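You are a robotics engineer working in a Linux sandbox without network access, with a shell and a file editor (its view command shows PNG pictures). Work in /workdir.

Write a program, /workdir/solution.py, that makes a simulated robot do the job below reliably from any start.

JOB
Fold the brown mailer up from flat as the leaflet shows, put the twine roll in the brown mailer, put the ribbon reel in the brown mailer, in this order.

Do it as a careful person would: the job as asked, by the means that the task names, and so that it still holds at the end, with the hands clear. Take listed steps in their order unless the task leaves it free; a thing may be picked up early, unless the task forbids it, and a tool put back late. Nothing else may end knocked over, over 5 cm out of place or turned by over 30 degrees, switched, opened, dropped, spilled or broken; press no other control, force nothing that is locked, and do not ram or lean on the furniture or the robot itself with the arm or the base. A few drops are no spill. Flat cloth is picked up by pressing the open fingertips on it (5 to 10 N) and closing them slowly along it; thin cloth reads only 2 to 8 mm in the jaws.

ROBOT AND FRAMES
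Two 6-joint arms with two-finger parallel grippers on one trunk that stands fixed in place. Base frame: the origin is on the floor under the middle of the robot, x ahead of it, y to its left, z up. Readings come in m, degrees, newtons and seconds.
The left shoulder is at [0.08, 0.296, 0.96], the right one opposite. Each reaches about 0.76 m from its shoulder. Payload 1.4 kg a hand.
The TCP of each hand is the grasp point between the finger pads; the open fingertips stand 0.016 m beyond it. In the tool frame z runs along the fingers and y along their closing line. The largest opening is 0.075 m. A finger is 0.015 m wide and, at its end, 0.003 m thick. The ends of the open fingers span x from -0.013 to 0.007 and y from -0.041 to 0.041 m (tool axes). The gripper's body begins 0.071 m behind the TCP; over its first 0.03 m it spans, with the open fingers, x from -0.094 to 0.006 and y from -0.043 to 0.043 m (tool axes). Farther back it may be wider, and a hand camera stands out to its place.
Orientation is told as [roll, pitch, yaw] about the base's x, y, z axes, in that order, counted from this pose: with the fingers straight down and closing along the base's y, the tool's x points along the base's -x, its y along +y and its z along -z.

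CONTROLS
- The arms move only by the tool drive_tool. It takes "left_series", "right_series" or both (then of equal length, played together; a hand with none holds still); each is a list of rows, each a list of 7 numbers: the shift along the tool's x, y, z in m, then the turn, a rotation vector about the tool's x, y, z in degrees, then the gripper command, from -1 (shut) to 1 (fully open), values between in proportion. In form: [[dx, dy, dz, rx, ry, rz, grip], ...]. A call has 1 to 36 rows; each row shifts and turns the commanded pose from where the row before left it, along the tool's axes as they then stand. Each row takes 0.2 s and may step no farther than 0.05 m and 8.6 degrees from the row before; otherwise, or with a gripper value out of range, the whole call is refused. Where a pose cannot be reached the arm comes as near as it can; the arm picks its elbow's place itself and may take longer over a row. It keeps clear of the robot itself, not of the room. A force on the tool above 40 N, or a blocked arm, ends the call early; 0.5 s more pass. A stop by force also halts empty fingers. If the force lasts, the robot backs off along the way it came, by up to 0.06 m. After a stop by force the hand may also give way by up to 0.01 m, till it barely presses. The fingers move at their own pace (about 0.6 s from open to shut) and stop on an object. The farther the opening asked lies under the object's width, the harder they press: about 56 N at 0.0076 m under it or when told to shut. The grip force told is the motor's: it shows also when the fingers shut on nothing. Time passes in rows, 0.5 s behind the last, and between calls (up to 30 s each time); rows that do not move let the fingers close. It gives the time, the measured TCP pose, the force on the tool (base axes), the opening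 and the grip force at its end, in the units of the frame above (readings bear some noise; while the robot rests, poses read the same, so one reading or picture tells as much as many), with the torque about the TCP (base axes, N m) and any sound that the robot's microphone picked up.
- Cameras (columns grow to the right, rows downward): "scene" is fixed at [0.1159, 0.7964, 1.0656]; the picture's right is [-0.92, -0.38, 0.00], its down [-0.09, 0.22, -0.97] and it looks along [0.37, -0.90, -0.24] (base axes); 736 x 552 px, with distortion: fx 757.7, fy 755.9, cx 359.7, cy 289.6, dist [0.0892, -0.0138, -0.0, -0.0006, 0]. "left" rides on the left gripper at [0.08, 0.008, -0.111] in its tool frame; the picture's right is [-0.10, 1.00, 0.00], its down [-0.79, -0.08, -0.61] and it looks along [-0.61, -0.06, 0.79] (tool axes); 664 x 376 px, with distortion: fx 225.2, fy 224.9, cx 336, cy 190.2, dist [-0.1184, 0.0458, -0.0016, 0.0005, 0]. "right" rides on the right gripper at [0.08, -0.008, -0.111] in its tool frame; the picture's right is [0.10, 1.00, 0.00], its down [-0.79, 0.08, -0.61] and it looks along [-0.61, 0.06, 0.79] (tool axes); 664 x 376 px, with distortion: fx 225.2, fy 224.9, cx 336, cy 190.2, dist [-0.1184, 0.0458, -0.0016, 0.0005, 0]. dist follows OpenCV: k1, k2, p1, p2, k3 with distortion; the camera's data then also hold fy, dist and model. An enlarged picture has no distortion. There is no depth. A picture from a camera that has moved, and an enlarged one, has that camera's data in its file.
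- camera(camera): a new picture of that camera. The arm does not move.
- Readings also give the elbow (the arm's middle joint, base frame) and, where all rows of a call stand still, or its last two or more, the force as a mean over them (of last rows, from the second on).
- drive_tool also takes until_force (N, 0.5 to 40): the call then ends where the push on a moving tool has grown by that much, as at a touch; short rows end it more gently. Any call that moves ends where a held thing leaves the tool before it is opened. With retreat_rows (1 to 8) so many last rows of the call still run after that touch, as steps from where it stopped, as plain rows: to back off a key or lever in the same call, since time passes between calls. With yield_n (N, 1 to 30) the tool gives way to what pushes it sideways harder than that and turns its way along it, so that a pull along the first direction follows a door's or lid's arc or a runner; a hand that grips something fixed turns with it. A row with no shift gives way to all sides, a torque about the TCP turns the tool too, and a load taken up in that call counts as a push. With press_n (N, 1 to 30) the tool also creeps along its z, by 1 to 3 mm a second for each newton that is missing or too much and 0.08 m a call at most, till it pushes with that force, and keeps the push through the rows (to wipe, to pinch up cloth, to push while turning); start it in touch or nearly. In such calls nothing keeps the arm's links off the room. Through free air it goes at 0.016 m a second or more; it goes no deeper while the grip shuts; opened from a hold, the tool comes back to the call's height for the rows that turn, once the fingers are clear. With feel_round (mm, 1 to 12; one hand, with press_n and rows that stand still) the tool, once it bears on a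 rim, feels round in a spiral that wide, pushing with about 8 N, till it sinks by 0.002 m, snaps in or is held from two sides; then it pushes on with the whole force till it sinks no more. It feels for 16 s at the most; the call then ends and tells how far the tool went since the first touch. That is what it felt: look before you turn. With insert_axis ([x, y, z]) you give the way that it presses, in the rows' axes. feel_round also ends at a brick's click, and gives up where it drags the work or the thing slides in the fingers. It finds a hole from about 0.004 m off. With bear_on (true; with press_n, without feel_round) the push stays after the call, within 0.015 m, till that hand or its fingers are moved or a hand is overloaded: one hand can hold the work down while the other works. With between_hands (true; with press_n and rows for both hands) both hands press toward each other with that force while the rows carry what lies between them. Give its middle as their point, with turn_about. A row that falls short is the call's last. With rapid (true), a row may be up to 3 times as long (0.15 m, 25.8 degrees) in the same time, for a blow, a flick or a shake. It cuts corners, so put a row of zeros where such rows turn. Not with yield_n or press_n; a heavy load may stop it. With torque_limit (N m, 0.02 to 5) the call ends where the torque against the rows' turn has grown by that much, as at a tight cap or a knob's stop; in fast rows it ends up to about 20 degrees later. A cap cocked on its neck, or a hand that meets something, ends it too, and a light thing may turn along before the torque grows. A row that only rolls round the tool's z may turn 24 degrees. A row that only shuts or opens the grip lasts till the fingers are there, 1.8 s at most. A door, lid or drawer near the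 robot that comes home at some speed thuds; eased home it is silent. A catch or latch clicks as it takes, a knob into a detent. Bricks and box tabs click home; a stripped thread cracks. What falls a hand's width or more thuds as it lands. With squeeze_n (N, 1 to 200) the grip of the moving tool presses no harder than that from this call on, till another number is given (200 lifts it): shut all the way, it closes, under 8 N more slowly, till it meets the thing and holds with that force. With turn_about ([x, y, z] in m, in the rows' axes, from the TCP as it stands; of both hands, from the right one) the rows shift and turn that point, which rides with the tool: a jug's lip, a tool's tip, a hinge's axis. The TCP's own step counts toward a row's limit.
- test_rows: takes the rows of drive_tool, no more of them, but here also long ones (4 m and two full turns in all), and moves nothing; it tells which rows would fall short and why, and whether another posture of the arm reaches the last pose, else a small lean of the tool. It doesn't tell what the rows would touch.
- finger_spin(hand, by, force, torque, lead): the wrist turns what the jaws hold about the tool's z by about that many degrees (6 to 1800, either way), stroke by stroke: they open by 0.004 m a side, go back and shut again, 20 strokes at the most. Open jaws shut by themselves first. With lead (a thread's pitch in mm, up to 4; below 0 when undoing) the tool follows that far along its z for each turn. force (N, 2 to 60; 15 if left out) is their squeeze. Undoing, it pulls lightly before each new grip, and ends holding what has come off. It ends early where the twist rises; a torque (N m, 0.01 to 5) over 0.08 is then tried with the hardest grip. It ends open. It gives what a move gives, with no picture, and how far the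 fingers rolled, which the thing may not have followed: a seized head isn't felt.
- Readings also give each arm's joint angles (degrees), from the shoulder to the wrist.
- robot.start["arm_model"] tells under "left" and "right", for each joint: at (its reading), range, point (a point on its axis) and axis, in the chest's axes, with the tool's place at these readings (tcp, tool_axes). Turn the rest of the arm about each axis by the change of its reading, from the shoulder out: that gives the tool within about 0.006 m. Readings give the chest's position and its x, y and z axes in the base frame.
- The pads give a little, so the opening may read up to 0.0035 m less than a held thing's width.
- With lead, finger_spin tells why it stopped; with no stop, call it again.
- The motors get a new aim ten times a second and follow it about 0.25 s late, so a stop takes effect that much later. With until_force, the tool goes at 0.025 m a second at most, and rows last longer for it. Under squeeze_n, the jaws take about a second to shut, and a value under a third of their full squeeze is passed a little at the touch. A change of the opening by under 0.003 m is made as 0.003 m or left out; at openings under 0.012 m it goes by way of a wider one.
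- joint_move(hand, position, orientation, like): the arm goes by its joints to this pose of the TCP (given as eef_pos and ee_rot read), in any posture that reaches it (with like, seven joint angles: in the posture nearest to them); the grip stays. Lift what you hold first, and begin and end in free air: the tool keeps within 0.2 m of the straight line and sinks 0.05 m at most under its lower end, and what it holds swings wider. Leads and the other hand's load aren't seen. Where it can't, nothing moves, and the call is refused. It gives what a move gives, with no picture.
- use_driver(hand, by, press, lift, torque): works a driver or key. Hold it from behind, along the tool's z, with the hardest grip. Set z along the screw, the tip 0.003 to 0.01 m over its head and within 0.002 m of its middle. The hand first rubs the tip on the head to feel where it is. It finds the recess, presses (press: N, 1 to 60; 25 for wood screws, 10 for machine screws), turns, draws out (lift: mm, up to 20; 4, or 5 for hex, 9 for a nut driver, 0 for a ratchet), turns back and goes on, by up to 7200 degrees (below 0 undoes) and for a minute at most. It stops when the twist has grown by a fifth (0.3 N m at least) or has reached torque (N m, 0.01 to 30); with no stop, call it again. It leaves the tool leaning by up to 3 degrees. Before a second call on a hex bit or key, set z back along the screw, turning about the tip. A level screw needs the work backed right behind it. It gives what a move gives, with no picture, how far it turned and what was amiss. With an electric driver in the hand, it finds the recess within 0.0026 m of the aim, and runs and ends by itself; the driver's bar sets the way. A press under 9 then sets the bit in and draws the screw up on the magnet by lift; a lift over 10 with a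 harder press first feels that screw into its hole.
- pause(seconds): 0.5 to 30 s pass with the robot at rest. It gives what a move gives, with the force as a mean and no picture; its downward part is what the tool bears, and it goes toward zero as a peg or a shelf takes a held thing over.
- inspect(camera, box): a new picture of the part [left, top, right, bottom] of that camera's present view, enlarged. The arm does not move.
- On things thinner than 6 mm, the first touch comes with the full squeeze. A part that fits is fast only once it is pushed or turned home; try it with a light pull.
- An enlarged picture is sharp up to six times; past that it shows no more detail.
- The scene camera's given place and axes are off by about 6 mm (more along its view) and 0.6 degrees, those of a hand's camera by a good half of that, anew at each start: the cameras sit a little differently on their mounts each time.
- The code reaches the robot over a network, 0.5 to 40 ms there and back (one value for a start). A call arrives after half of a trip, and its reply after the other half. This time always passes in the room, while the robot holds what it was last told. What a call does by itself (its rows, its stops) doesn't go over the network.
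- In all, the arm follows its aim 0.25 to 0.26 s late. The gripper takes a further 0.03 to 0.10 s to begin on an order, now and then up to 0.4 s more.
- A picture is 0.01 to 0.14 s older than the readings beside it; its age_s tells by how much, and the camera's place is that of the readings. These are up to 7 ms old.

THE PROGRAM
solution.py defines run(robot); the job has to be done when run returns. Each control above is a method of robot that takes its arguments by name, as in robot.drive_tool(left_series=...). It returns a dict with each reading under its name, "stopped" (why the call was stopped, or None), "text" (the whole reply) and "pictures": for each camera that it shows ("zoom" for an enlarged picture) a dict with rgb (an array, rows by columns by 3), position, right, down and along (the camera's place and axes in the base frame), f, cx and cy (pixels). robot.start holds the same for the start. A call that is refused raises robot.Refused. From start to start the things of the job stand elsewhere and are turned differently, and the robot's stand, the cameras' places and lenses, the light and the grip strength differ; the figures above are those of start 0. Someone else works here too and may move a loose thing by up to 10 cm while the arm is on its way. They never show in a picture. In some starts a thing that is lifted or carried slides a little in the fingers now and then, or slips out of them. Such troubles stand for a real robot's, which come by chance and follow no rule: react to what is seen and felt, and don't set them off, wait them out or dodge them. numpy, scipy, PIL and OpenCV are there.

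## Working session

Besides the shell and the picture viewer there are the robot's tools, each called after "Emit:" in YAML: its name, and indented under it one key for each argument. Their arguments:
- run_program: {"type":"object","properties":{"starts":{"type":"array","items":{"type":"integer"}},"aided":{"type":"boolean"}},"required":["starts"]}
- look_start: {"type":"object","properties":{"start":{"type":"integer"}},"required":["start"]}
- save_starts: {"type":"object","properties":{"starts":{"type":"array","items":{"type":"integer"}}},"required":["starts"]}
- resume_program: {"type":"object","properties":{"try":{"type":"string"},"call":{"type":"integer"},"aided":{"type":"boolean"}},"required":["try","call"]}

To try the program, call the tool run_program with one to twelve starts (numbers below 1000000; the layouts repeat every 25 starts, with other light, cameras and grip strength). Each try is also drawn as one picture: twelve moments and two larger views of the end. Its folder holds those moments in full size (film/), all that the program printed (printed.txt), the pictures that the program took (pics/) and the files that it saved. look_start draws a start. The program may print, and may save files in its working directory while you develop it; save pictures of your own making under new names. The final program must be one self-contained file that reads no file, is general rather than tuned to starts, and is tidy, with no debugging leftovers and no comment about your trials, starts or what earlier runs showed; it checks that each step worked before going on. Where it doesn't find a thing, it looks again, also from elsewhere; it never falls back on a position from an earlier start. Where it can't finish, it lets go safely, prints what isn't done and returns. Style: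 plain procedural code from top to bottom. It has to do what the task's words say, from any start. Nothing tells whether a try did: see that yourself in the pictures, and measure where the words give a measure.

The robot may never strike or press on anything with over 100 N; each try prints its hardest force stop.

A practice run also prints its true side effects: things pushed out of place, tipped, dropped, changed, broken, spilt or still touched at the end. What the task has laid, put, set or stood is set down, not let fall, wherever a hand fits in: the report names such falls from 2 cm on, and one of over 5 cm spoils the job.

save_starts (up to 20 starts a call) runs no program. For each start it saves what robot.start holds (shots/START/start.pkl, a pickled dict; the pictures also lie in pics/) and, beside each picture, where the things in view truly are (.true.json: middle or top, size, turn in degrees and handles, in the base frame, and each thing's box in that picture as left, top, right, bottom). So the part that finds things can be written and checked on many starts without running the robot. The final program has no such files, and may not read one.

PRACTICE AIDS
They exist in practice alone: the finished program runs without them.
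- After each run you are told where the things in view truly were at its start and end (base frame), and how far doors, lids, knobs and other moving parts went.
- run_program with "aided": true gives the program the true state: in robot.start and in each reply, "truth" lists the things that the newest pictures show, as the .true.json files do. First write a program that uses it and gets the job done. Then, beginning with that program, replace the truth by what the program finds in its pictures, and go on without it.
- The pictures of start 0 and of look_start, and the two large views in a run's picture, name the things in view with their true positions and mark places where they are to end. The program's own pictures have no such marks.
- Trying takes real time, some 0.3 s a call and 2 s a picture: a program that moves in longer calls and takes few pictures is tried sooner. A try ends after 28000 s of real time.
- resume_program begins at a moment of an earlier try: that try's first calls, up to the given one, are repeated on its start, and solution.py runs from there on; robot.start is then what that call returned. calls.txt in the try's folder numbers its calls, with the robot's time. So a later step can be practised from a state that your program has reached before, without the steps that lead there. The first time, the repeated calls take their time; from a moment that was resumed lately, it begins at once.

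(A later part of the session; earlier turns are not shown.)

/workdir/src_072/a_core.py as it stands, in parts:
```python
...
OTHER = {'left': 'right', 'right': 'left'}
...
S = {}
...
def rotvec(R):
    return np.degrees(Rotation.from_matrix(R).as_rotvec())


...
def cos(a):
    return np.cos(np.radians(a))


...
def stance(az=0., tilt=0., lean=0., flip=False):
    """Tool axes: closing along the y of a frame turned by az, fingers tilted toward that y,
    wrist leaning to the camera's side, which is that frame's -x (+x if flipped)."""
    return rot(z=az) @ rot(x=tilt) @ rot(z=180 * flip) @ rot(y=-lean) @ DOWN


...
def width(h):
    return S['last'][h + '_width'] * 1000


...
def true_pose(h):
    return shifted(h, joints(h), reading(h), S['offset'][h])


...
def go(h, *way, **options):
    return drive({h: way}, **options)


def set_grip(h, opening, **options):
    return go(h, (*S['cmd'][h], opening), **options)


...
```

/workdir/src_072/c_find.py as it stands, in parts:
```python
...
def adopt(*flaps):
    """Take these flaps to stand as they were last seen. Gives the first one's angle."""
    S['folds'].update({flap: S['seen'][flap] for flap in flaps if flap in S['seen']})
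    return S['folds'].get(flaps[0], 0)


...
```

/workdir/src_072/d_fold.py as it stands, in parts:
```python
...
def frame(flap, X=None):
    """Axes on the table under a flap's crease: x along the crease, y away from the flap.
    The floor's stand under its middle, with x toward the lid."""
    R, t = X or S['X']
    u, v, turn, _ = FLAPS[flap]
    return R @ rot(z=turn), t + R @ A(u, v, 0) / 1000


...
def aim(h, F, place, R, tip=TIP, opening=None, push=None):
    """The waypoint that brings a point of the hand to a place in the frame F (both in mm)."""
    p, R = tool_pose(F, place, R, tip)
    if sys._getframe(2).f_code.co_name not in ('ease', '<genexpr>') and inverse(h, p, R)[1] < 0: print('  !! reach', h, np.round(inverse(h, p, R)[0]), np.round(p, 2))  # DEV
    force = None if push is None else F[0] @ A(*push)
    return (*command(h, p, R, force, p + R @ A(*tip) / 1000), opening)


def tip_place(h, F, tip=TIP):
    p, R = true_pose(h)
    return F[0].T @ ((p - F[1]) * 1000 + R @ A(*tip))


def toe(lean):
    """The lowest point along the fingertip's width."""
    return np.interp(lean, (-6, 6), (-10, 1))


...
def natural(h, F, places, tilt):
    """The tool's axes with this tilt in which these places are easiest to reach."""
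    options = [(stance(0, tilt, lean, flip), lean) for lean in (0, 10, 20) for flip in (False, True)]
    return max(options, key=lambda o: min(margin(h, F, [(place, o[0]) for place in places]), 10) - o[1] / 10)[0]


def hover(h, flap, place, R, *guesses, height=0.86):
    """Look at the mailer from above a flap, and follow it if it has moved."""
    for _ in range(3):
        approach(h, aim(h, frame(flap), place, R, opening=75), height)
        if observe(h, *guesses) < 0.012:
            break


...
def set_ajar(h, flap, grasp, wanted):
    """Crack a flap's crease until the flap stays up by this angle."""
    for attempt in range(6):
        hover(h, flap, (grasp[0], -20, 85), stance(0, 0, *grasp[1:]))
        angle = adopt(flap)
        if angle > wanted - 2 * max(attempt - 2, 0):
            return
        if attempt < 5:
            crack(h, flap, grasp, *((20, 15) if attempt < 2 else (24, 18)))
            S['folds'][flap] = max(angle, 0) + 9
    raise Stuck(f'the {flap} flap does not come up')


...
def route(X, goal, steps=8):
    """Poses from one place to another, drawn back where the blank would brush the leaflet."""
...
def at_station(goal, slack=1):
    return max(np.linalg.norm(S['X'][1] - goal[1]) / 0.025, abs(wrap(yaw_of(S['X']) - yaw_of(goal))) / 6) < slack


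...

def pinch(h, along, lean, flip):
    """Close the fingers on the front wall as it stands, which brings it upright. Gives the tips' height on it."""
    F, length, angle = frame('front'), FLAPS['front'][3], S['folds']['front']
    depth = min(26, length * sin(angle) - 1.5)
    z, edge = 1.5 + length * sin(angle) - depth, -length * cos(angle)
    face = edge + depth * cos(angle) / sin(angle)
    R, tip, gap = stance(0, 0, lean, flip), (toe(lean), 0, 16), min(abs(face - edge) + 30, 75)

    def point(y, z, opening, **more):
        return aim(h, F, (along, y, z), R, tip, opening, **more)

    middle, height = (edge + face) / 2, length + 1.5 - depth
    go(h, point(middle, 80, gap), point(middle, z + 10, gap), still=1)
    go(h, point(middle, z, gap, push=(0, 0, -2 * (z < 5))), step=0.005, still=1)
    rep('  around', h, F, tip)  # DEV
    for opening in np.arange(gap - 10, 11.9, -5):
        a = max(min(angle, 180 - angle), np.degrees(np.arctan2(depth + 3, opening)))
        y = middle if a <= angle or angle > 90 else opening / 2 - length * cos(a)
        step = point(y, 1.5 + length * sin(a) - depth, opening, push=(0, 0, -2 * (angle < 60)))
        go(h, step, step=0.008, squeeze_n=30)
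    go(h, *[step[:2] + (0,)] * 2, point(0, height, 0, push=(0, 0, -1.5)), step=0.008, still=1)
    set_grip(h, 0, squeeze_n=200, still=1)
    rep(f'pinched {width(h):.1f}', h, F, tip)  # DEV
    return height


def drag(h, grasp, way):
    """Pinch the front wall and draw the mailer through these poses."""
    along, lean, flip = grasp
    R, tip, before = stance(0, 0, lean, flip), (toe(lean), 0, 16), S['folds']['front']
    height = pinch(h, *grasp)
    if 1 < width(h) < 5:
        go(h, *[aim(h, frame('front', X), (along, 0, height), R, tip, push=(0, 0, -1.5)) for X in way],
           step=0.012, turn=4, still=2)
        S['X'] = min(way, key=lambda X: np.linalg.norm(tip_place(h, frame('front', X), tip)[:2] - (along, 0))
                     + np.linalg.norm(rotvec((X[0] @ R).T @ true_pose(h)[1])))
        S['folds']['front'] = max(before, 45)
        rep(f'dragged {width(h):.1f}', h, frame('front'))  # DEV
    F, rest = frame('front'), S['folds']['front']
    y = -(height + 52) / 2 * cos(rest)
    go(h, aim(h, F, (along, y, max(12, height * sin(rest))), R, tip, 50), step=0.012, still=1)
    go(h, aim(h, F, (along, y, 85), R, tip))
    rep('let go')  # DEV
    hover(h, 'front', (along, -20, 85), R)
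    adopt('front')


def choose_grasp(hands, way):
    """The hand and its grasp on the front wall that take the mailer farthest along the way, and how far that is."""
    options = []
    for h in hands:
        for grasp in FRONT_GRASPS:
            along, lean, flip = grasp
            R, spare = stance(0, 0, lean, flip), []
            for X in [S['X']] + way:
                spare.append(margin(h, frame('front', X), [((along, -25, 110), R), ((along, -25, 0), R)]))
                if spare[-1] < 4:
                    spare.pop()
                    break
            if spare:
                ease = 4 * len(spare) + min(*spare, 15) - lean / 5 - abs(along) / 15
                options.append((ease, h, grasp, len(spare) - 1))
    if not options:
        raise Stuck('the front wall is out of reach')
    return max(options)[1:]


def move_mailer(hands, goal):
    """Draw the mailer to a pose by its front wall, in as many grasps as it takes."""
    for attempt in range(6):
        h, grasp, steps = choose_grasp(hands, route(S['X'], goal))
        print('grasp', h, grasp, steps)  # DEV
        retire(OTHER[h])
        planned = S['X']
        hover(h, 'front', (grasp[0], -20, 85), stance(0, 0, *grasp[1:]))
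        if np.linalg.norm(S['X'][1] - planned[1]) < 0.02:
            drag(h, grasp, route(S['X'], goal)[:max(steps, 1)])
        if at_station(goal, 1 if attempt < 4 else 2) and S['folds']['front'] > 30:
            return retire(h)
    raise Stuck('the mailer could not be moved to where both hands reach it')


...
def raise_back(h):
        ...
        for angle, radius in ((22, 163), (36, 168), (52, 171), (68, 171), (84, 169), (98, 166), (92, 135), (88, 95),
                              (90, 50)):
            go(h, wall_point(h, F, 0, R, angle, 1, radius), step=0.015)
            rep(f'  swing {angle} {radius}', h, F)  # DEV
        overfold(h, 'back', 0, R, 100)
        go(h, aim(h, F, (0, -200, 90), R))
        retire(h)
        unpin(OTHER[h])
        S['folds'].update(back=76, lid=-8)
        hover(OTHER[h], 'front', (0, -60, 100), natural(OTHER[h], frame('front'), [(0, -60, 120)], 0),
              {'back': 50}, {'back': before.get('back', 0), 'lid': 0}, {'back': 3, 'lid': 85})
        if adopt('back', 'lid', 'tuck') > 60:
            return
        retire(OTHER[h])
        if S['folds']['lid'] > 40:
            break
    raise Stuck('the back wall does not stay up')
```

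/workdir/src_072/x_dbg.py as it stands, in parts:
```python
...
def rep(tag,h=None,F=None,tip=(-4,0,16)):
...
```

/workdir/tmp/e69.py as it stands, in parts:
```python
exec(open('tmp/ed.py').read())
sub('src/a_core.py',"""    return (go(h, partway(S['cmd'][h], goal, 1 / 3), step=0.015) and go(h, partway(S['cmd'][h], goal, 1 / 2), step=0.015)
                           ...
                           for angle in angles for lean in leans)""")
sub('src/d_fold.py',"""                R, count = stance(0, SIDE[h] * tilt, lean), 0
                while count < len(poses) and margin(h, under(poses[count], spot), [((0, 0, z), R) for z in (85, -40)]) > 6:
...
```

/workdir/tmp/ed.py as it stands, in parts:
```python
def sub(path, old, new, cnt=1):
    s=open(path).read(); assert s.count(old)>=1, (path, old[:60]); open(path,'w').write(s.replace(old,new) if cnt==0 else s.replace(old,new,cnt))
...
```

```bash
cd /workdir; for s in 072_start309 072_start317 067_start147 072_start301; do echo $s; sed -n '/MARK front/,/MARK turned/p' runs/$s/log.txt | grep -v -E 'swing|over floor|near floor|press|top |crack' | cut -c1-130; done; grep -h -A1 '^grasp' runs/072*/log.txt | grep SEE | cut -c1-110
```

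```text
072_start309
== MARK front call 210 t 299.3
ajar tuck (0, 0, 1) 14
  SEE7 left [399, 26] -3 d[-2,1,-2] y-0.6 159 0.96 F90/86
  SEE8 left [400, 24] -3 d[-2,3,-2] y-0.1 150 0.94 F90/86 tuck18
hold | F79 | M[1,-3,-1] y0 t0  r:[2,61,-3] f[-1,0,19]
  under |  |   l:[1,-188,3] f[-1,-2,-2]
  low | B6 lid7 tuck25 |   l:[-1,-161,25] f[-2,-4,-1]
  over | B129 lid-15 tuck10 |   l:[1,33,39] f[1,-6,10]
raised F77.2 B74.8 |  | M[1,-4,-1] y0 t0  l:[2,-69,55] f[2,2,-2]
unpin |  |  
  SEE9 right [400, 18] -2 d[-1,-1,-1] y0.4 167 0.89 F86/77 tuck15 B75 lid-2
== MARK back call 266 t 402.0
grasp right (30, 0, 0) 6
  SEE10 right [399, 13] -2 d[-2,-7,0] y0.5 101 0.63 F87/77 tuck14 B74 lid-2
  around |  | M[2,7,-1] y-1 t0  r:[32,-2,33] f[0,0,1]
pinched 2.6 | F90 B72 | M[3,0,0] y-1 t0  r:[32,0,30] f[2,2,1]
dragged 2.6 | B70 | M[3,8,0] y0 t0  r:[32,5,30] f[-1,0,2]
let go | F86 | M[3,8,-1] y0 t0 
  SEE11 right [436, 19] -67 d[-2,-2,0] y0.3 143 0.93 F86 tuck15 B72 lid-2
grasp right (30, 0, 1) 8
  SEE12 right [436, 18] -68 d[0,-2,0] y0.0 150 0.91 F87 tuck15 B72/70 lid-4/-0
  around |  | M[0,2,-1] y-0 t0  r:[29,-3,33] f[1,0,0]
pinched 2.6 | F90 |   r:[30,-2,29] f[1,-1,1]
dragged 2.3 |  | M[5,6,0] y-3 t0  r:[30,3,29] f[3,-2,0]
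let go | F86 | M[5,6,-1] y-3 t0 
  SEE13 right [444, 16] -90 d[-1,-2,1] y0.1 146 0.97 F87 tuck14 B70 lid-2
== MARK turned call 302 t 456.4
072_start317
== MARK front call 234 t 326.4
ajar tuck (0, 0, 1) 13
  SEE7 left [407, 30] -1 d[-1,0,-2] y0.4 172 1.01 F88
  SEE8 left [407, 30] -1 d[0,2,-1] y0.7 168 1.0 F88 tuck18
hold | F77 | M[1,-2,-1] y-1 t0  r:[1,62,-2] f[-2,-1,19]
  under |  |   l:[1,-189,5] f[-5,-7,-5]
  low | B7 lid7 tuck24 |   l:[-2,-162,27] f[-2,-4,-2]
  over | B129 lid-13 tuck17 |   l:[0,33,39] f[3,-7,8]
raised F75.1 B74.7 |  | M[1,-3,-1] y0 t0  l:[0,-71,58] f[-3,1,-4]
unpin |  |  
  SEE9 right [407, 23] 0 d[-1,-3,-1] y0.0 172 0.95 F90/75 tuck18 B74 lid-0
== MARK back call 290 t 427.7
grasp right (30, 0, 0) 6
  SEE10 right [403, 16] -1 d[-6,-10,2] y-0.1 96 0.64 F88/75 tuck17 B74 lid-1
  around |  | M[6,10,-1] y0 t0  r:[30,-1,33] f[1,1,4]
pinched 2.6 | F90 B72 | M[5,2,-1] y-1 t0  r:[30,0,32] f[0,0,3]
dragged 2.6 | F88 B69 | M[8,10,0] y-1 t0  r:[32,7,32] f[-1,4,3]
let go | F86 | M[8,10,-1] y-1 t0 
  SEE11 right [439, 16] -67 d[-1,-4,0] y1.2 145 0.95 F87 tuck19 B71 lid-1
grasp right (30, 0, 1) 8
  SEE12 right [441, 15] -68 d[0,-2,-1] y0.6 156 0.93 F87 tuck20/17 B71 lid-4/-0
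  around |  | M[0,2,-1] y-1 t0  r:[31,-4,32] f[0,0,1]
pinched 2.4 | F90 | M[0,-3,0] y-1 t0  r:[31,-4,29] f[1,-3,1]
dragged 2.4 |  | M[4,3,0] y-0 t0  r:[33,1,29] f[1,-1,0]
let go | F86 | M[4,3,-1] y-0 t0 
  SEE13 right [441, 17] -91 d[-1,-2,0] y-0.1 152 0.94 F87 tuck16 B69 lid-2
== MARK turned call 327 t 481.3
067_start147
== MARK front call 332 t 467.2
ajar tuck (0, 0, 0) 14
  SEE19 right [406, -28] -174 d[3,1,-1] y0.4 157 1.0 F86
  SEE20 right [405, -27] -174 d[3,2,0] y0.1 153 0.99 F86 tuck16
hold | F75 | M[-3,-2,-1] y-0 t0  l:[1,62,-2] f[-1,1,19]
  under |  |   r:[0,-191,5] f[3,-3,-2]
  low | B4 lid5 tuck26 |   r:[4,-169,28] f[3,-6,-2]
  over | B125 lid-10 tuck16 |   r:[0,30,40] f[0,-4,7]
raised F74.7 B72.0 |  |   r:[-2,-72,56] f[-1,2,-2]
unpin |  | M[-2,-2,-1] y-0 t0 
  SEE21 left [406, -22] -175 d[1,-3,0] y-0.4 152 0.82 F94/75 tuck16/13 B73 lid-4/-1
== MARK back call 386 t 566.4
grasp left (-30, 0, 1) 6
  SEE22 left [402, -15] -175 d[3,-10,0] y-0.4 92 0.63 F93/75 tuck17/13 B72 lid-3/-1
  around |  | M[-3,10,-1] y0 t0  l:[-32,2,30] f[4,-4,0]
pinched 2.5 | F89 B68 | M[-3,4,-1] y0 t0  l:[-31,3,30] f[-2,2,2]
dragged 2.5 | B66 | M[-4,11,-1] y-1 t0  l:[-31,8,30] f[-1,3,2]
let go | F86 | M[-3,10,-1] y-0 t0 
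  SEE23 left [438, -20] -112 d[2,-2,-1] y-0.6 154 1.0 F91/86 tuck17 B68 lid-4/-1
grasp left (-30, 0, 0) 8
  SEE24 left [438, -19] -111 d[1,-3,1] y-0.2 170 0.93 F92/86 tuck15 B66 lid-2
  around |  | M[-1,3,-1] y0 t0  l:[-29,3,32] f[0,0,1]
pinched 2.5 | F90 | M[-1,3,0] y-1 t0  l:[-29,2,28] f[0,0,2]
dragged 2.5 |  | M[-3,7,0] y-1 t0  l:[-32,5,29] f[-2,-2,0]
let go | F86 | M[-3,7,-1] y-0 t0 
  SEE25 left [445, -17] -91 d[0,-2,1] y-0.6 138 0.85 F92/86 tuck14 B67 lid-4/-1
== MARK turned call 422 t 617.9
072_start301
== MARK front call 240 t 343.6
ajar tuck (0, 0, 0) 14
  SEE9 right [401, -26] -175 d[2,2,-2] y0.9 133 0.84 F93/88
  SEE10 right [401, -25] -175 d[1,4,-1] y0.5 131 0.82 F93/87 tuck15
hold | F80 | M[-1,-5,-1] y-0 t0  l:[-2,61,-2] f[-2,2,20]
  under |  |   r:[0,-190,3] f[3,-3,-2]
  low | B4 lid6 tuck28 |   r:[2,-169,28] f[2,-7,-2]
  over | B125 lid-13 tuck10 |   r:[1,33,40] f[-5,-6,9]
raised F79.7 B72.1 |  |   r:[-1,-70,56] f[-1,1,-2]
unpin |  |  
  SEE11 left [400, -18] -175 d[1,-1,-1] y0.5 181 0.95 F77 tuck14 B74 lid-5/-1
== MARK back call 295 t 445.5
grasp left (-60, 0, 1) 7
  SEE12 left [402, -18] -175 d[0,-1,0] y0.3 108 0.96 F80 tuck13 B75/72 lid-4/-1
  around |  |   l:[-61,-5,30] f[0,0,1]
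pinched 2.3 | F90 B70 |   l:[-61,-1,29] f[5,-2,1]
dragged 2.3 |  | M[3,8,0] y-1 t0  l:[-59,6,27] f[-1,-2,2]
let go | F88 B69 | M[2,8,-1] y-1 t0 
  SEE13 left [439, 12] -102 d[1,-4,0] y0.0 145 0.86 F86 tuck14 B72/69 lid-5/-1
grasp left (30, 0, 0) 8
  SEE14 left [440, 11] -101 d[2,-2,1] y0.4 109 0.93 F86 tuck14 B68 lid-1
  around |  | M[-2,2,-1] y-0 t0  l:[33,-4,32] f[0,1,1]
pinched 2.7 | F90 | M[-1,-3,0] y-0 t0  l:[32,-4,29] f[-1,-4,1]
dragged 2.7 |  | M[0,2,0] y-2 t0  l:[32,1,29] f[-2,-1,0]
let go | F88 | M[0,2,-1] y-2 t0 
  SEE15 left [440, 18] -92 d[3,-1,2] y-0.0 88 0.83 F85 tuck14 B68 lid-3
aside twine roll [0.45 0.29] [0.61 0.3 ] [0.056]
  hop 20 [0.61 0.3 ]
sight twine roll 1.0 [446.59 293.11] true[451, 291, 19] tilt0
  low 1.0 [445.26 292.54] true[451, 291, 19] tilt0
gripped twine roll w48.6 true[450, 289, 19] tilt0 |  | M[-3,1,-1] y0 t0  l:[1,-2,26] f[-2,0,0]
sight twine roll 1.0 [607.01 291.85] true[609, 289, 19] tilt0
== MARK turned call 351 t 519.1
  SEE12 left [391, -20] 178 d[-2,2,1] y-0.8 102 1.03 F76 tuck19 B76 lid-3/-1
  SEE14 left [442, 9] -102 d[4,1,2] y-1.3 85 0.84 F85 tuck19 B69 lid-3/-1
  SEE12 left [402, -18] -175 d[0,-1,0] y0.3 108 0.96 F80 tuck13 B75/72 lid-4/-1
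  SEE14 left [440, 11] -101 d[2,-2,1] y0.4 109 0.93 F86 tuck14 B68 lid-1
  SEE14 right [456, 20] -5 d[-3,-1,0] y0.8 123 0.97 F75 tuck13 B74 lid-2
  SEE16 right [471, 18] -69 d[-1,-3,0] y0.9 157 0.88 F86 tuck16/12 B71 lid-4/-1
  SEE12 right [440, -83] -4 d[-2,0,0] y-0.2 137 0.96 F77 tuck19 B73 lid-3/-0
  SEE14 right [439, -39] -68 d[0,0,0] y-0.2 87 0.78 F87 tuck21/17 B71/68 lid-4/-0
  SEE12 right [406, 15] 4 d[-1,-1,-1] y0.9 101 0.91 F77 tuck18 B73 lid0
  SEE14 right [438, 14] -66 d[0,-1,0] y0.9 141 0.88 F86 tuck20/16 B73/68 lid-8/-1
  SEE10 right [399, 13] -2 d[-2,-7,0] y0.5 101 0.63 F87/77 tuck14 B74 lid-2
  SEE12 right [436, 18] -68 d[0,-2,0] y0.0 150 0.91 F87 tuck15 B72/70 lid-4/-0
  SEE12 right [460, 17] 3 d[-1,-1,-1] y0.1 102 0.94 F75 tuck17 B72 lid-1
  SEE14 right [468, 15] -66 d[1,-3,0] y0.9 146 0.85 F85/88 tuck20/16 B72/69 lid-7/-1
  SEE10 right [388, 18] 5 d[-4,-5,-1] y-0.1 122 0.79 F85/80 tuck19 B69/72 lid3/-1
  SEE12 right [441, 20] -66 d[0,-2,0] y0.1 147 0.9 F86 tuck21/17 B72/68 lid-8/-1
  SEE10 right [403, 16] -1 d[-6,-10,2] y-0.1 96 0.64 F88/75 tuck17 B74 lid-1
  SEE12 right [441, 15] -68 d[0,-2,-1] y0.6 156 0.93 F87 tuck20/17 B71 lid-4/-0
  SEE14 left [413, 0] 177 d[-1,0,0] y-0.1 98 0.88 F76 tuck17 B74 lid-3
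  SEE16 left [441, 14] -113 d[1,0,1] y-0.6 92 0.89 F87 tuck17 B67 lid-1
  SEE12 left [377, -18] -175 d[3,0,-1] y-0.9 97 0.94 F76 tuck13 B77/74 lid-4/-0
  SEE15 left [435, -20] -111 d[0,-4,1] y-0.2 137 0.94 F89 tuck14 B68 lid-3
  SEE10 right [393, -21] 4 d[0,-1,1] y0.1 118 1.04 F76 tuck18 B75 lid-1
  SEE12 right [441, -22] -78 d[1,-2,1] y0.8 142 0.9 F86 tuck16 B71 lid-4/-0
```

```bash
cd /workdir; sed -n '/MARK left/,$p' runs/067_start111/log.txt | cut -c1-150; echo; grep -h -E '^(over box|set down|put )' runs/072*/log.txt | cut -c1-120 | head -40; echo; sed -n '/^top/,/MARK left/p' runs/072_start304/log.txt | tail -62 | cut -c1-110
```

```text
== MARK left call 769 t 1198.6
  SEE43 left [456, -29] -91 d[1,1,-3] y-0.1 260 0.95 F90 tuck17/13 B92 lid-5/-0 ri95/86 li95/84 ro91 rt86/94 lo89 lt85/95
  hop 15 [0.47 0.2 ]
sight twine roll 1.0 [339.31 266.58] true[341, 265, 19] tilt0
  low 1.0 [338.02 266.17] true[341, 265, 19] tilt0
gripped twine roll w48.7 true[341, 264, 19] tilt0 |  |   l:[-1,-1,25] f[0,1,1]
sight twine roll 1.0 [471.79 195.82] true[473, 197, 19] tilt0
sight twine roll 1.0 [469.97 196.35] true[473, 197, 19] tilt0
  low 0.9 [467.67 196.9 ] true[473, 197, 19] tilt0
gripped twine roll w48.4 true[473, 195, 19] tilt0 |  |   l:[-1,-1,26] f[0,0,1]
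over box w48.4 true[453, 9, 91] tilt0 |  |   l:[-8,36,99] f[-2,2,0]
set down w48.4 true[468, 6, 22] tilt0 |  |   l:[7,36,30] f[0,0,1]
put true[468, 6, 22] tilt0 |  |  
inside twine roll 0.9
== MARK twine call 812 t 1256.3
  SEE45 right [456, -29] -91 d[1,1,-1] y0.2 240 0.96 F90 tuck15 B91 lid-1 ri95/86 li95/84 ro89 rt85/94 lo92 lt86/95
sight ribbon reel 1.0 [ 528.2  -356.58] true[529, -355, 10] tilt0
  low 1.0 [ 528.13 -354.81] true[529, -355, 10] tilt0
gripped ribbon reel w52.5 true[528, -363, 10] tilt0 |  |   r:[0,-5,15] f[-1,0,1]
over box w52.5 true[440, -61, 82] tilt1 |  |   r:[-14,-31,87] f[-1,-2,0]
set down w52.5 true[447, -57, 13] tilt0 |  |   r:[-7,-30,18] f[0,0,0]
put true[447, -57, 13] tilt0 |  |  
inside ribbon reel 1.0
== MARK ribbo call 838 t 1290.9
The mailer is folded, with the twine roll and the ribbon reel in it.

over box w48.6 true[435, 58, 89] tilt1 |  |   l:[-6,35,96] f[-2,2,0]
set down w48.6 true[449, 51, 22] tilt0 |  |   l:[9,32,29] f[-2,0,2]
put true[449, 51, 22] tilt0 |  |  
over box w52.8 true[423, -5, 82] tilt0 |  |   r:[-15,-27,81] f[-6,-9,0]
set down w52.8 true[431, -1, 17] tilt1 |  | M[-1,7,-1] y3 t0  r:[-6,-23,17] f[-1,-1,2]
put true[431, -2, 13] tilt0 |  |  
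over box w48.6 true[437, 41, 88] tilt1 |  |   l:[-9,34,97] f[-1,2,-1]
set down w48.6 true[453, 38, 22] tilt1 |  | M[2,0,-1] y-0 t0  l:[8,33,32] f[-2,0,2]
put true[453, 39, 22] tilt0 |  |  
over box w52.4 true[427, -25, 75] tilt1 |  |   r:[-15,-30,84] f[-1,-4,-3]
set down w52.4 true[437, -20, 13] tilt0 |  |   r:[-5,-26,21] f[-2,-1,3]
put true[437, -21, 13] tilt0 |  | M[-2,0,-1] y-0 t0 
over box w49.0 true[469, 62, 88] tilt1 |  |   l:[-6,38,96] f[-1,1,0]
set down w49.0 true[485, 58, 22] tilt1 |  | M[2,2,-1] y-1 t0  l:[10,36,30] f[-2,1,2]
put true[485, 59, 22] tilt0 |  | M[1,2,0] y-1 t0 
over box w52.5 true[453, -3, 79] tilt0 |  |   r:[-15,-27,82] f[-2,-3,0]
set down w52.5 true[460, 0, 13] tilt0 |  | M[-2,2,-1] y-0 t0  r:[-8,-25,15] f[0,0,2]
put true[460, -1, 13] tilt0 |  |  
over box w48.5 true[442, 23, 91] tilt1 |  |   l:[-8,38,97] f[-2,2,-1]
set down w48.5 true[455, 20, 22] tilt0 |  | M[0,2,-1] y-0 t0  l:[5,38,29] f[2,-4,-1]
put true[455, 20, 22] tilt0 |  | M[0,2,0] y-0 t0 
over box w52.5 true[433, -43, 76] tilt1 |  |   r:[-14,-27,83] f[-2,-1,0]
set down w52.5 true[440, -41, 13] tilt1 |  | M[-2,0,-1] y0 t0  r:[-6,-26,19] f[-3,-2,6]
put true[441, -40, 13] tilt0 |  | M[-3,0,0] y0 t0 
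over box w49.0 true[440, 48, 90] tilt0 |  |   l:[-8,40,96] f[-3,2,1]
set down w49.0 true[455, 44, 22] tilt0 |  |   l:[7,38,29] f[-2,1,2]
put true[455, 44, 22] tilt0 |  |  
over box w52.4 true[429, -19, 82] tilt1 |  |   r:[-15,-27,87] f[-2,-3,0]
set down w52.4 true[438, -19, 13] tilt1 |  | M[-3,0,-1] y0 t0  r:[-7,-26,19] f[2,2,-1]
put true[438, -19, 13] tilt0 |  | M[-3,0,0] y0 t0 
over box w48.8 true[445, 51, 92] tilt1 |  |   l:[-6,36,97] f[-2,2,0]
set down w48.8 true[459, 50, 22] tilt1 |  |   l:[8,36,27] f[-1,1,2]
put true[460, 50, 22] tilt0 |  |  
over box w52.8 true[431, -14, 78] tilt0 |  |   r:[-15,-28,86] f[0,-1,-1]
set down w52.8 true[441, -12, 13] tilt0 |  |   r:[-5,-26,20] f[-2,-1,4]
put true[441, -12, 13] tilt0 |  |  
over box w49.0 true[456, 45, 90] tilt1 |  |   l:[-11,39,98] f[-3,1,-1]
set down w49.0 true[472, 37, 22] tilt1 |  |   l:[5,35,30] f[-7,3,2]
put true[472, 38, 22] tilt0 |  |  
over box w52.6 true[447, -25, 80] tilt0 |  |   r:[-15,-30,84] f[-2,-2,0]

  clamped w2.8 d3.6 | lo26 lt14 li1 | M[2,2,-1] y0 t0  l:[5,-45,23] f[1,-2,1]
  roll 22 48 w3.2 | lo23 lt16 li4 | M[2,2,0] y0 t0  l:[6,-49,21] f[-1,2,-1]
  roll 10 45 w3.5 | lo12 lt30 | M[2,2,-1] y0 t0  l:[7,-53,9] f[1,3,3]
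  roll 6 32 w3.8 | lo2 lt56 li2 |   l:[7,-54,2] f[-1,1,2]
  roll 5 18 w3.8 | lo0 lt71 |   l:[8,-52,2] f[-2,0,4]
  roll 4 4 w3.2 | lt84 |   l:[9,-51,2] f[4,-3,8]
  roll 3 -8 w2.8 | lt94 |   l:[9,-50,3] f[6,-4,9]
  roll 3 -16 w2.8 | lt100 li5 |   l:[9,-50,4] f[6,-1,9]
  lifted w2.8 | lo26 lt66 | M[2,2,1] y0 t1  l:[6,-44,33] f[-1,-2,-3]
top | lo10 lt57 li11 | M[2,2,0] y0 t0  l:[16,-51,98] f[2,-1,-2]
  SEE34 left [466, 26] -97 d[-2,-1,-2] y0.1 245 0.97 F89 tuck15 B89 lid-1 ri95/86 li15/11 ro96/90 rt85/94 lo10
  (-62, np.float64(5.0)) w75 [-64.   7.] |  | M[2,1,0] y-0 t0 
  (-50, np.float64(5.0)) w75 [-51.   6.] |  |  
  (-44, 17) w75 [-46.  13.] | lo15 | M[2,1,0] y-0 t1 
  (-36, 28) w75 [-41.  23.] | lo26 | M[2,1,1] y-0 t1 
  (-22, 37) w75 [-25.  36.] | lo51 |  
  (-2, 39) w75 [-3. 40.] | lbe89 lo86 | M[2,1,0] y-0 t0 
  (-2, 38) w55 [-1. 38.] | lo89 |  
  (-2, 37) w46 [-0. 34.] | lt69 li16 | M[2,1,-1] y-0 t0 
  (-2, 36) w34 [-0. 34.] | lo90 lt94 li23 |  
  (-2, 34) w26 [ 1. 38.] | lt99 li38 |  
  (-2, 25) w26 [-1. 27.] | li51 |  
  shut 7 w20.6 F89.1 lfe90.6 lbe89.4 lo89.2 lt98.2 li60.9 rt94.4 ri86.2 |  |   l:[5,8,26] f[1,1,3]
  shut 12 w19.9 lt96.9 li62.7 |  |   l:[5,8,26] f[1,1,3]
  shut 25 w19.2 lo90.0 lt92.9 li67.1 |  |   l:[5,8,26] f[1,1,2]
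  shut 45 w17.8 lt87.6 li74.5 |  |   l:[5,8,26] f[1,-1,4]
  let up w24.1 lfe89.3 lo88.4 lt88.2 li69.2 |  | M[2,1,0] y-0 t0 
  shut 12 w18.5 lo89.2 lt89.1 li73.7 |  | M[2,1,-1] y-0 t0  l:[5,8,26] f[-1,1,2]
  shut 25 w17.1 lo90.1 lt83.5 li80.8 |  |   l:[5,8,26] f[0,0,3]
  shut 45 w8.8 F88.4 lt69.2 li110.9 |  |   l:[6,5,26] f[6,-3,2]
  eased w11.5 g5 lt70.8 li104.4 |  |  
  eased w11.5 g4 li105.3 |  |  
  eased w8.8 g34 lt69.6 li110.5 |  |  
  eased w8.8 g36 lt70.6 li109.5 |  | M[2,1,0] y-0 t0 
  down 9 w8.8 g35  |  | M[2,1,-1] y-0 t0  l:[9,5,20] f[3,-1,15]
  down 15 w8.8 g35  |  |   l:[10,6,18] f[2,1,19]
  again lo89.4 lt71.8 li102.3 |  | M[2,1,-1] y-1 t0  l:[7,4,21] f[-1,0,-2]
  shut 7 w8.8 lt70.6 li109.6 |  | M[2,1,-1] y-0 t0  l:[7,4,21] f[0,1,-1]
  eased w8.8 g19 lo90.0 lt69.7 li110.4 |  | M[2,1,0] y-0 t0 
  eased w10.1 g2 lt70.3 li108.1 |  | M[2,1,-1] y-0 t0 
  down 9 w8.8 g23 li109.9 |  |   l:[11,5,17] f[3,0,13]
  down 15 w8.8 g24  |  |   l:[12,6,15] f[1,1,17]
  again lt71.0 li103.9 |  | M[2,2,0] y-1 t0  l:[8,3,21] f[-1,1,-2]
  shut 7 w8.8 lt68.0 li112.0 |  | M[2,2,-1] y-1 t0  l:[9,3,20] f[0,0,0]
  eased w10.1 g3 lt70.3 li108.1 |  | M[2,2,0] y-1 t0 
  down 9 w8.8 g24 li109.9 |  | M[2,2,-1] y-1 t0  l:[10,5,17] f[1,-1,13]
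  down 15 w8.8 g24  |  |   l:[12,6,15] f[1,0,18]
  again lt71.0 li104.0 |  |   l:[8,3,20] f[-1,1,-2]
  shut 7 w8.8 li109.5 |  | M[2,2,0] y-1 t0  l:[8,4,21] f[-2,1,0]
  eased w8.8 g18 lt69.9 li110.2 |  |  
  eased w11.5 g3 lt70.7 li105.9 |  | M[2,2,-1] y-1 t0 
  eased w9.1 g5 lt69.2 li110.8 |  |  
  down 9 w9.5 g6 lt81.1 li99.3 |  |   l:[11,5,13] f[2,-1,10] heard: click
closed 1 |  | M[2,2,0] y-1 t0 
  SEE35 left [467, 27] -97 d[-3,-1,-3] y0.8 223 0.99 F89 tuck16 B90 lid-1 ri95/86 li95 ro94/90 rt85/94 lo90 lt
  on top | lt84 li95 | M[3,1,-1] y-1 t0  l:[6,19,56] f[-2,-1,0]
  seat 8 F89.4 lt84.5 li94.6 |  |   l:[5,16,52] f[-2,1,8]
  seat 16 lt95.0 li84.2 |  |   l:[7,16,48] f[-1,1,15]
seated |  |  
unpin | B90 rt93 | M[3,1,0] y-1 t0 
ends rt93.0 |  |  
== MARK left call 717 t 1116.0
```

```bash
cd /workdir; cat > /tmp/e3.py <<'EOF'
exec(open('tmp/ed.py').read())
sub('src/d_fold.py', """    for attempt in range(6):
        hover(h, flap, (grasp[0], -20, 85), stance(0, 0, *grasp[1:]))
        angle = adopt(flap)
        if angle > wanted - 2 * max(attempt - 2, 0):
            return
        if attempt < 5:
""", """    for attempt in range(8):
        hover(h, flap, (grasp[0], -20, 85), stance(0, 0, *grasp[1:]))
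        angle = adopt(flap)
        if angle > wanted - 2 * np.clip(attempt - 2, 0, 3):
            return
        if attempt < 7:
""")
s=open('src/d_fold.py').read()
a=s.index('def pinch(h'); b=s.index('def choose_grasp')
s=s[:a]+'''def drag(h, grasp, way):
    """Pinch the front wall, which brings it upright, and draw the mailer through these poses."""
    along, lean, flip = grasp
    R, tip, middle = stance(0, 0, lean, flip), (toe(lean), 0, 16), -40 * cos(S['folds']['front'])

    def point(y, z, opening, force=0., X=None):
        return aim(h, frame('front', X), (along, y, z), R, tip, opening, (0, 0, -force))

    go(h, point(middle, 80, 42), point(middle, 38, 42), still=1)
    go(h, point(middle, 28, 42), step=0.005, still=1)
    rep('  around', h, frame('front'), tip)  # DEV
    for opening in (28, 21, 16):
        go(h, point(middle, 28, opening), squeeze_n=30)
    go(h, *[point(middle, 28, 0)] * 2, point(0, 28, 0, 1.5), step=0.008, still=1)
    set_grip(h, 0, squeeze_n=200, still=1)
    rep(f'pinched {width(h):.1f}', h, frame('front'), tip)  # DEV
    if 1 < width(h) < 5:
        go(h, *[point(0, 28, 0, 1.5, X) for X in way], step=0.012, turn=4, still=2)
        S['X'] = min(way, key=lambda X: np.linalg.norm(tip_place(h, frame('front', X), tip)[:2] - (along, 0))
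                     + np.linalg.norm(rotvec((X[0] @ R).T @ true_pose(h)[1])))
        S['folds']['front'] = 86
        rep(f'dragged {width(h):.1f}', h, frame('front'))  # DEV
    go(h, point(-3, 28, 50), step=0.012, still=1)
    go(h, point(-3, 85, 50))
    rep('let go')  # DEV
    hover(h, 'front', (along, -20, 85), R)
    adopt('front')


'''+s[b:]
open('src/d_fold.py','w').write(s)
sub('src/d_fold.py', """        if at_station(goal, 1 if attempt < 4 else 2) and S['folds']['front'] > 30:""", """        if at_station(goal, 1 if attempt < 4 else 2):""")
sub('src/d_fold.py', """route(S['X'], goal)[:max(steps, 1)])""", """route(S['X'], goal)[:max(steps, 1)])""")
sub('src/d_fold.py', """        S['folds'].update(back=76, lid=-8)
        hover(OTHER[h], 'front', (0, -60, 100), natural(OTHER[h], frame('front'), [(0, -60, 120)], 0),
              {'back': 50}, {'back': before.get('back', 0), 'lid': 0}, {'back': 3, 'lid': 85})
        if adopt('back', 'lid', 'tuck') > 60:""", """        S['folds'].update(front=77, back=76, lid=-8)
        hover(OTHER[h], 'front', (0, -60, 100), natural(OTHER[h], frame('front'), [(0, -60, 120)], 0),
              {'front': 87}, {'back': 50}, {'back': before.get('back', 0), 'lid': 0}, {'back': 3, 'lid': 85})
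        if adopt('back', 'lid', 'tuck') > 60:""")
EOF
python3 /tmp/e3.py; ./mk.sh; python3 tmp/fake.py "[0,15,21]" | tail -5; grep -n 'pinch' src/*.py | cut -c1-120
```

```text
#0 [0.504, 0.139] 169.0 [ 0.3   0.74 -0.3   0.48] t 1726 calls 1032 cpu 10 
#15 [0.435, -0.091] -114.0 [ 0.29  0.71 -0.45  0.3 ] t 1712 calls 1032 cpu 11 
#21 [0.521, -0.139] 114.0 [ 0.27  0.72 -0.41  0.34] t 1725 calls 1040 cpu 9 
   BAD left -1 [41.0, 34.0, 141.0, -10.0, 97.0, 42.0] [0.27, 0.11, 0.7] ['pushed']
src/d_fold.py:251:    rep(f'pinched {width(h):.1f}', h, frame('front'), tip)  # DEV
src/d_side.py:122:    """Set the back wall right. Leaning in, it pinches the inner wall; leaning out, it lifts its ear a
```

Emit:
run_program:
  starts: [302,303,305,307,310,311,313,314,321,322,324,315]
  aided: true

```text
start 302: the program ran to its end; ended at 1152 s after 743 calls; force stops 0; side effects: none; picture: runs/073_start302/film.png
truly, at the start (base frame, m): brown mailer middle [0.472, -0.096, 0.741], turned -18.0 degrees; twine roll middle [0.355, 0.208, 0.759], turned -156.0 degrees; brown mailer inside top [0.473, -0.092, 0.743], turned -18.0 degrees; ribbon reel middle [0.337, -0.369, 0.75], turned -27.0 degrees; brown mailer left inner wall middle [0.307, -0.042, 0.741], turned to -0.0 degrees (shut 90.0, open 0.0); brown mailer left wall top middle [0.334, -0.051, 0.741], turned to -0.0 degrees (shut 90.0, open 0.0); brown mailer left back ear middle [0.394, 0.01, 0.741], turned to 0.0 degrees (shut 90.0, open 0.0); brown mailer left front ear middle [0.346, -0.136, 0.741], turned to -0.0 degrees (shut 90.0, open 0.0); brown mailer left outer wall middle [0.363, -0.06, 0.741], turned to -0.0 degrees (shut 90.0, open 0.0); brown mailer left lid wing middle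 [0.429, 0.081, 0.741], turned to 0.0 degrees (shut 90.0, open 0.0); brown mailer front wall middle [0.448, -0.17, 0.741], turned to 0.0 degrees (shut 90.0, open 0.0); brown mailer back wall middle [0.496, -0.022, 0.741], turned to -0.0 degrees (shut 90.0, open 0.0); brown mailer lid middle [0.52, 0.051, 0.741], turned to -0.0 degrees (shut 90.0, open 0.0); brown mailer right front ear middle [0.55, -0.202, 0.741], turned to -0.0 degrees (shut 90.0, open 0.0); brown mailer tuck flap middle [0.543, 0.12, 0.741], turned to -0.0 degrees (shut 90.0, open 0.0); brown mailer right outer wall middle [0.581, -0.132, 0.741], turned to -0.0 degrees (shut 90.0, open 0.0)
truly, at the end (base frame, m): brown mailer middle [0.447, -0.021, 0.742], turned -91.0 degrees; twine roll middle [0.459, 0.015, 0.762], turned -159.0 degrees; brown mailer inside top [0.451, -0.021, 0.743], turned -91.0 degrees; ribbon reel middle [0.443, -0.048, 0.753], turned -29.0 degrees; wooden tray middle [0.415, 0.445, 0.754], turned -90.0 degrees; brown mailer right lid wing middle [0.496, -0.118, 0.845], turned to -0.7 degrees (shut 90.0, open 0.0); brown mailer right wall top middle [0.445, -0.106, 0.794], turned to 93.3 degrees (shut 90.0, open 0.0); brown mailer right outer wall middle [0.445, -0.11, 0.768], turned to 89.5 degrees (shut 90.0, open 0.0); brown mailer right inner wall middle [0.445, -0.102, 0.768], turned to 85.9 degrees (shut 90.0, open 0.0); brown mailer left lid wing middle [0.501, 0.074, 0.845], turned to 0.1 degrees (shut 90.0, open 0.0); brown mailer left wall top middle [0.449, 0.064, 0.794], turned to 95.0 degrees (shut 90.0, open 0.0); brown mailer left outer wall middle [0.449, 0.067, 0.768], turned to 89.5 degrees (shut 90.0, open 0.0); brown mailer tuck flap middle [0.492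, -0.022, 0.916], turned to 17.3 degrees (shut 90.0, open 0.0); brown mailer left inner wall middle [0.449, 0.06, 0.768], turned to 84.2 degrees (shut 90.0, open 0.0); brown mailer lid middle [0.499, -0.022, 0.844], turned to 0.1 degrees (shut 90.0, open 0.0); brown mailer front wall middle [0.395, -0.02, 0.768], turned to 89.8 degrees (shut 90.0, open 0.0)
truly, parts that move: brown mailer left inner wall turns from 90 (shut) to 0 (open) degrees: -0 at the start, -0 to 110.4 on the way, 84.2 at the end; brown mailer left wall top turns from 90 (shut) to 0 (open) degrees: -0 at the start, -0.1 to 99.4 on the way, 95 at the end; brown mailer left back ear turns from 90 (shut) to 0 (open) degrees: 0 at the start, -0.2 to 139.6 on the way, 89.4 at the end; brown mailer left front ear turns from 90 (shut) to 0 (open) degrees: -0 at the start, -27.4 to 151.3 on the way, 89.4 at the end; brown mailer left outer wall turns from 90 (shut) to 0 (open) degrees: -0 at the start, -0.3 to 90.5 on the way, 89.5 at the end; brown mailer left lid wing turns from 90 (shut) to 0 (open) degrees: 0 at the start, 0 to 0.3 on the way, 0.1 at the end; brown mailer front wall turns from 90 (shut) to 0 (open) degrees: 0 at the start, 0 to 146 on the way, 89.8 at the end; brown mailer back wall turns from 90 (shut) to 0 (open) degrees: -0 at the start, -0.1 to 128.3 on the way, 89.7 at the end
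The mailer is folded, with the twine roll and the ribbon reel in it.

start 303: the program ran to its end; ended at 1185 s after 776 calls; force stops 0; side effects: none; picture: runs/073_start303/film.png
truly, at the start (base frame, m): brown mailer middle [0.489, -0.024, 0.741], turned -95.0 degrees; twine roll middle [0.485, 0.248, 0.759], turned -127.0 degrees; brown mailer inside top [0.493, -0.024, 0.743], turned -95.0 degrees; ribbon reel middle [0.378, -0.279, 0.75], turned 155.0 degrees; brown mailer right front ear middle [0.403, -0.123, 0.741], turned to -0.0 degrees (shut 90.0, open 0.0); brown mailer front wall middle [0.412, -0.017, 0.741], turned to 0.0 degrees (shut 90.0, open 0.0); brown mailer right outer wall middle [0.479, -0.138, 0.741], turned to -0.0 degrees (shut 90.0, open 0.0); brown mailer right wall top middle [0.476, -0.168, 0.741], turned to -0.0 degrees (shut 90.0, open 0.0); brown mailer right inner wall middle [0.473, -0.197, 0.741], turned to -0.0 degrees (shut 90.0, open 0.0); brown mailer left front ear middle [0.423, 0.09, 0.741], turned to -0.0 degrees (shut 90.0, open 0.0); brown mailer right back ear middle [0.556, -0.137, 0.741], turned to 0.0 degrees (shut 90.0, open 0.0); wooden tray middle [0.515, 0.495, 0.754], turned -90.0 degrees; brown mailer back wall middle [0.567, -0.031, 0.741], turned to -0.0 degrees (shut 90.0, open 0.0); brown mailer left outer wall middle [0.5, 0.091, 0.741], turned to -0.0 degrees (shut 90.0, open 0.0); brown mailer left wall top middle [0.502, 0.121, 0.741], turned to -0.0 degrees (shut 90.0, open 0.0); brown mailer right lid wing middle [0.635, -0.133, 0.741], turned to 0.0 degrees (shut 90.0, open 0.0)
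truly, at the end (base frame, m): brown mailer middle [0.464, -0.024, 0.741], turned -93.0 degrees; twine roll middle [0.475, 0.015, 0.762], turned -131.0 degrees; brown mailer inside top [0.468, -0.024, 0.743], turned -93.0 degrees; ribbon reel middle [0.456, -0.05, 0.753], turned 151.0 degrees; brown mailer right lid wing middle [0.511, -0.123, 0.845], turned to 0.3 degrees (shut 90.0, open 0.0); brown mailer right wall top middle [0.459, -0.109, 0.794], turned to 93.3 degrees (shut 90.0, open 0.0); brown mailer right outer wall middle [0.459, -0.112, 0.768], turned to 89.5 degrees (shut 90.0, open 0.0); brown mailer right inner wall middle [0.46, -0.105, 0.768], turned to 85.9 degrees (shut 90.0, open 0.0); wooden tray middle [0.515, 0.495, 0.754], turned -90.0 degrees; brown mailer right back ear middle [0.489, -0.11, 0.767], turned to 89.4 degrees (shut 90.0, open 0.0); brown mailer left lid wing middle [0.522, 0.069, 0.845], turned to -0.8 degrees (shut 90.0, open 0.0); brown mailer left wall top middle [0.469, 0.061, 0.794], turned to 94.7 degrees (shut 90.0, open 0.0); brown mailer tuck flap middle [0.51, -0.026, 0.916], turned to 17.0 degrees (shut 90.0, open 0.0); brown mailer left outer wall middle [0.469, 0.065, 0.768], turned to 89.5 degrees (shut 90.0, open 0.0); brown mailer left inner wall middle [0.469, 0.058, 0.768], turned to 84.5 degrees (shut 90.0, open 0.0); brown mailer lid middle [0.516, -0.027, 0.844], turned to 0.1 degrees (shut 90.0, open 0.0)
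truly, parts that move: brown mailer right front ear turns from 90 (shut) to 0 (open) degrees: -0 at the start, -29.1 to 154.3 on the way, 89.4 at the end; brown mailer front wall turns from 90 (shut) to 0 (open) degrees: 0 at the start, 0 to 147.1 on the way, 89.6 at the end; brown mailer right outer wall turns from 90 (shut) to 0 (open) degrees: -0 at the start, -0.3 to 90.5 on the way, 89.5 at the end; brown mailer right wall top turns from 90 (shut) to 0 (open) degrees: -0 at the start, -0 to 98.3 on the way, 93.3 at the end; brown mailer right inner wall turns from 90 (shut) to 0 (open) degrees: -0 at the start, -0.1 to 109.9 on the way, 85.9 at the end; brown mailer left front ear turns from 90 (shut) to 0 (open) degrees: -0 at the start, -29.1 to 149.9 on the way, 89.4 at the end; brown mailer right back ear turns from 90 (shut) to 0 (open) degrees: 0 at the start, 0 to 147.1 on the way, 89.4 at the end; brown mailer back wall turns from 90 (shut) to 0 (open) degrees: -0 at the start, -0.1 to 127.6 on the way, 89.6 at the end
The mailer is folded, with the twine roll and the ribbon reel in it.

start 305: the program ran to its end; ended at 1172 s after 771 calls; force stops 1, the hardest at 46 N; side effects: none; picture: runs/073_start305/film.png
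truly, at the start (base frame, m): brown mailer middle [0.379, -0.084, 0.741], turned -137.0 degrees; twine roll middle [0.454, 0.185, 0.759], turned -13.0 degrees; brown mailer inside top [0.382, -0.087, 0.743], turned -137.0 degrees; ribbon reel middle [0.385, -0.376, 0.75], turned 34.0 degrees; brown mailer right back ear middle [0.353, -0.213, 0.741], turned to 0.0 degrees (shut 90.0, open 0.0); brown mailer right lid wing middle [0.415, -0.263, 0.741], turned to 0.0 degrees (shut 90.0, open 0.0); brown mailer right wall top middle [0.273, -0.183, 0.741], turned to -0.0 degrees (shut 90.0, open 0.0); brown mailer right inner wall middle [0.252, -0.203, 0.741], turned to 0.0 degrees (shut 90.0, open 0.0); brown mailer right outer wall middle [0.295, -0.163, 0.741], turned to -0.0 degrees (shut 90.0, open 0.0); brown mailer back wall middle [0.432, -0.141, 0.741], turned to -0.0 degrees (shut 90.0, open 0.0); brown mailer front wall middle [0.326, -0.027, 0.741], turned to 0.0 degrees (shut 90.0, open 0.0); brown mailer lid middle [0.485, -0.196, 0.741], turned to -0.0 degrees (shut 90.0, open 0.0); brown mailer right front ear middle [0.248, -0.102, 0.741], turned to -0.0 degrees (shut 90.0, open 0.0); brown mailer left front ear middle [0.404, 0.045, 0.741], turned to -0.0 degrees (shut 90.0, open 0.0); brown mailer tuck flap middle [0.534, -0.249, 0.741], turned to -0.0 degrees (shut 90.0, open 0.0); brown mailer left outer wall middle [0.463, -0.005, 0.741], turned to -0.0 degrees (shut 90.0, open 0.0)
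truly, at the end (base frame, m): brown mailer middle [0.463, -0.007, 0.741], turned -88.0 degrees; twine roll middle [0.468, 0.033, 0.762], turned -13.0 degrees; brown mailer inside top [0.467, -0.007, 0.743], turned -88.0 degrees; ribbon reel middle [0.458, -0.032, 0.753], turned 35.0 degrees; wooden tray middle [0.415, 0.445, 0.754], turned -90.0 degrees; brown mailer right lid wing middle [0.519, -0.101, 0.845], turned to -1.2 degrees (shut 90.0, open 0.0); brown mailer right wall top middle [0.467, -0.092, 0.794], turned to 93.5 degrees (shut 90.0, open 0.0); brown mailer left lid wing middle [0.511, 0.091, 0.845], turned to 0.2 degrees (shut 90.0, open 0.0); brown mailer left wall top middle [0.46, 0.078, 0.794], turned to 94.8 degrees (shut 90.0, open 0.0); brown mailer right outer wall middle [0.467, -0.095, 0.768], turned to 89.5 degrees (shut 90.0, open 0.0); brown mailer right inner wall middle [0.466, -0.088, 0.768], turned to 85.7 degrees (shut 90.0, open 0.0); brown mailer left outer wall middle [0.46, 0.081, 0.768], turned to 89.5 degrees (shut 90.0, open 0.0); brown mailer left inner wall middle [0.46, 0.074, 0.768], turned to 84.4 degrees (shut 90.0, open 0.0); brown mailer tuck flap middle [0.51, -0.005, 0.917], turned to 13.1 degrees (shut 90.0, open 0.0); brown mailer front wall middle [0.412, -0.009, 0.768], turned to 89.4 degrees (shut 90.0, open 0.0); brown mailer lid middle [0.515, -0.005, 0.844], turned to -0.2 degrees (shut 90.0, open 0.0)
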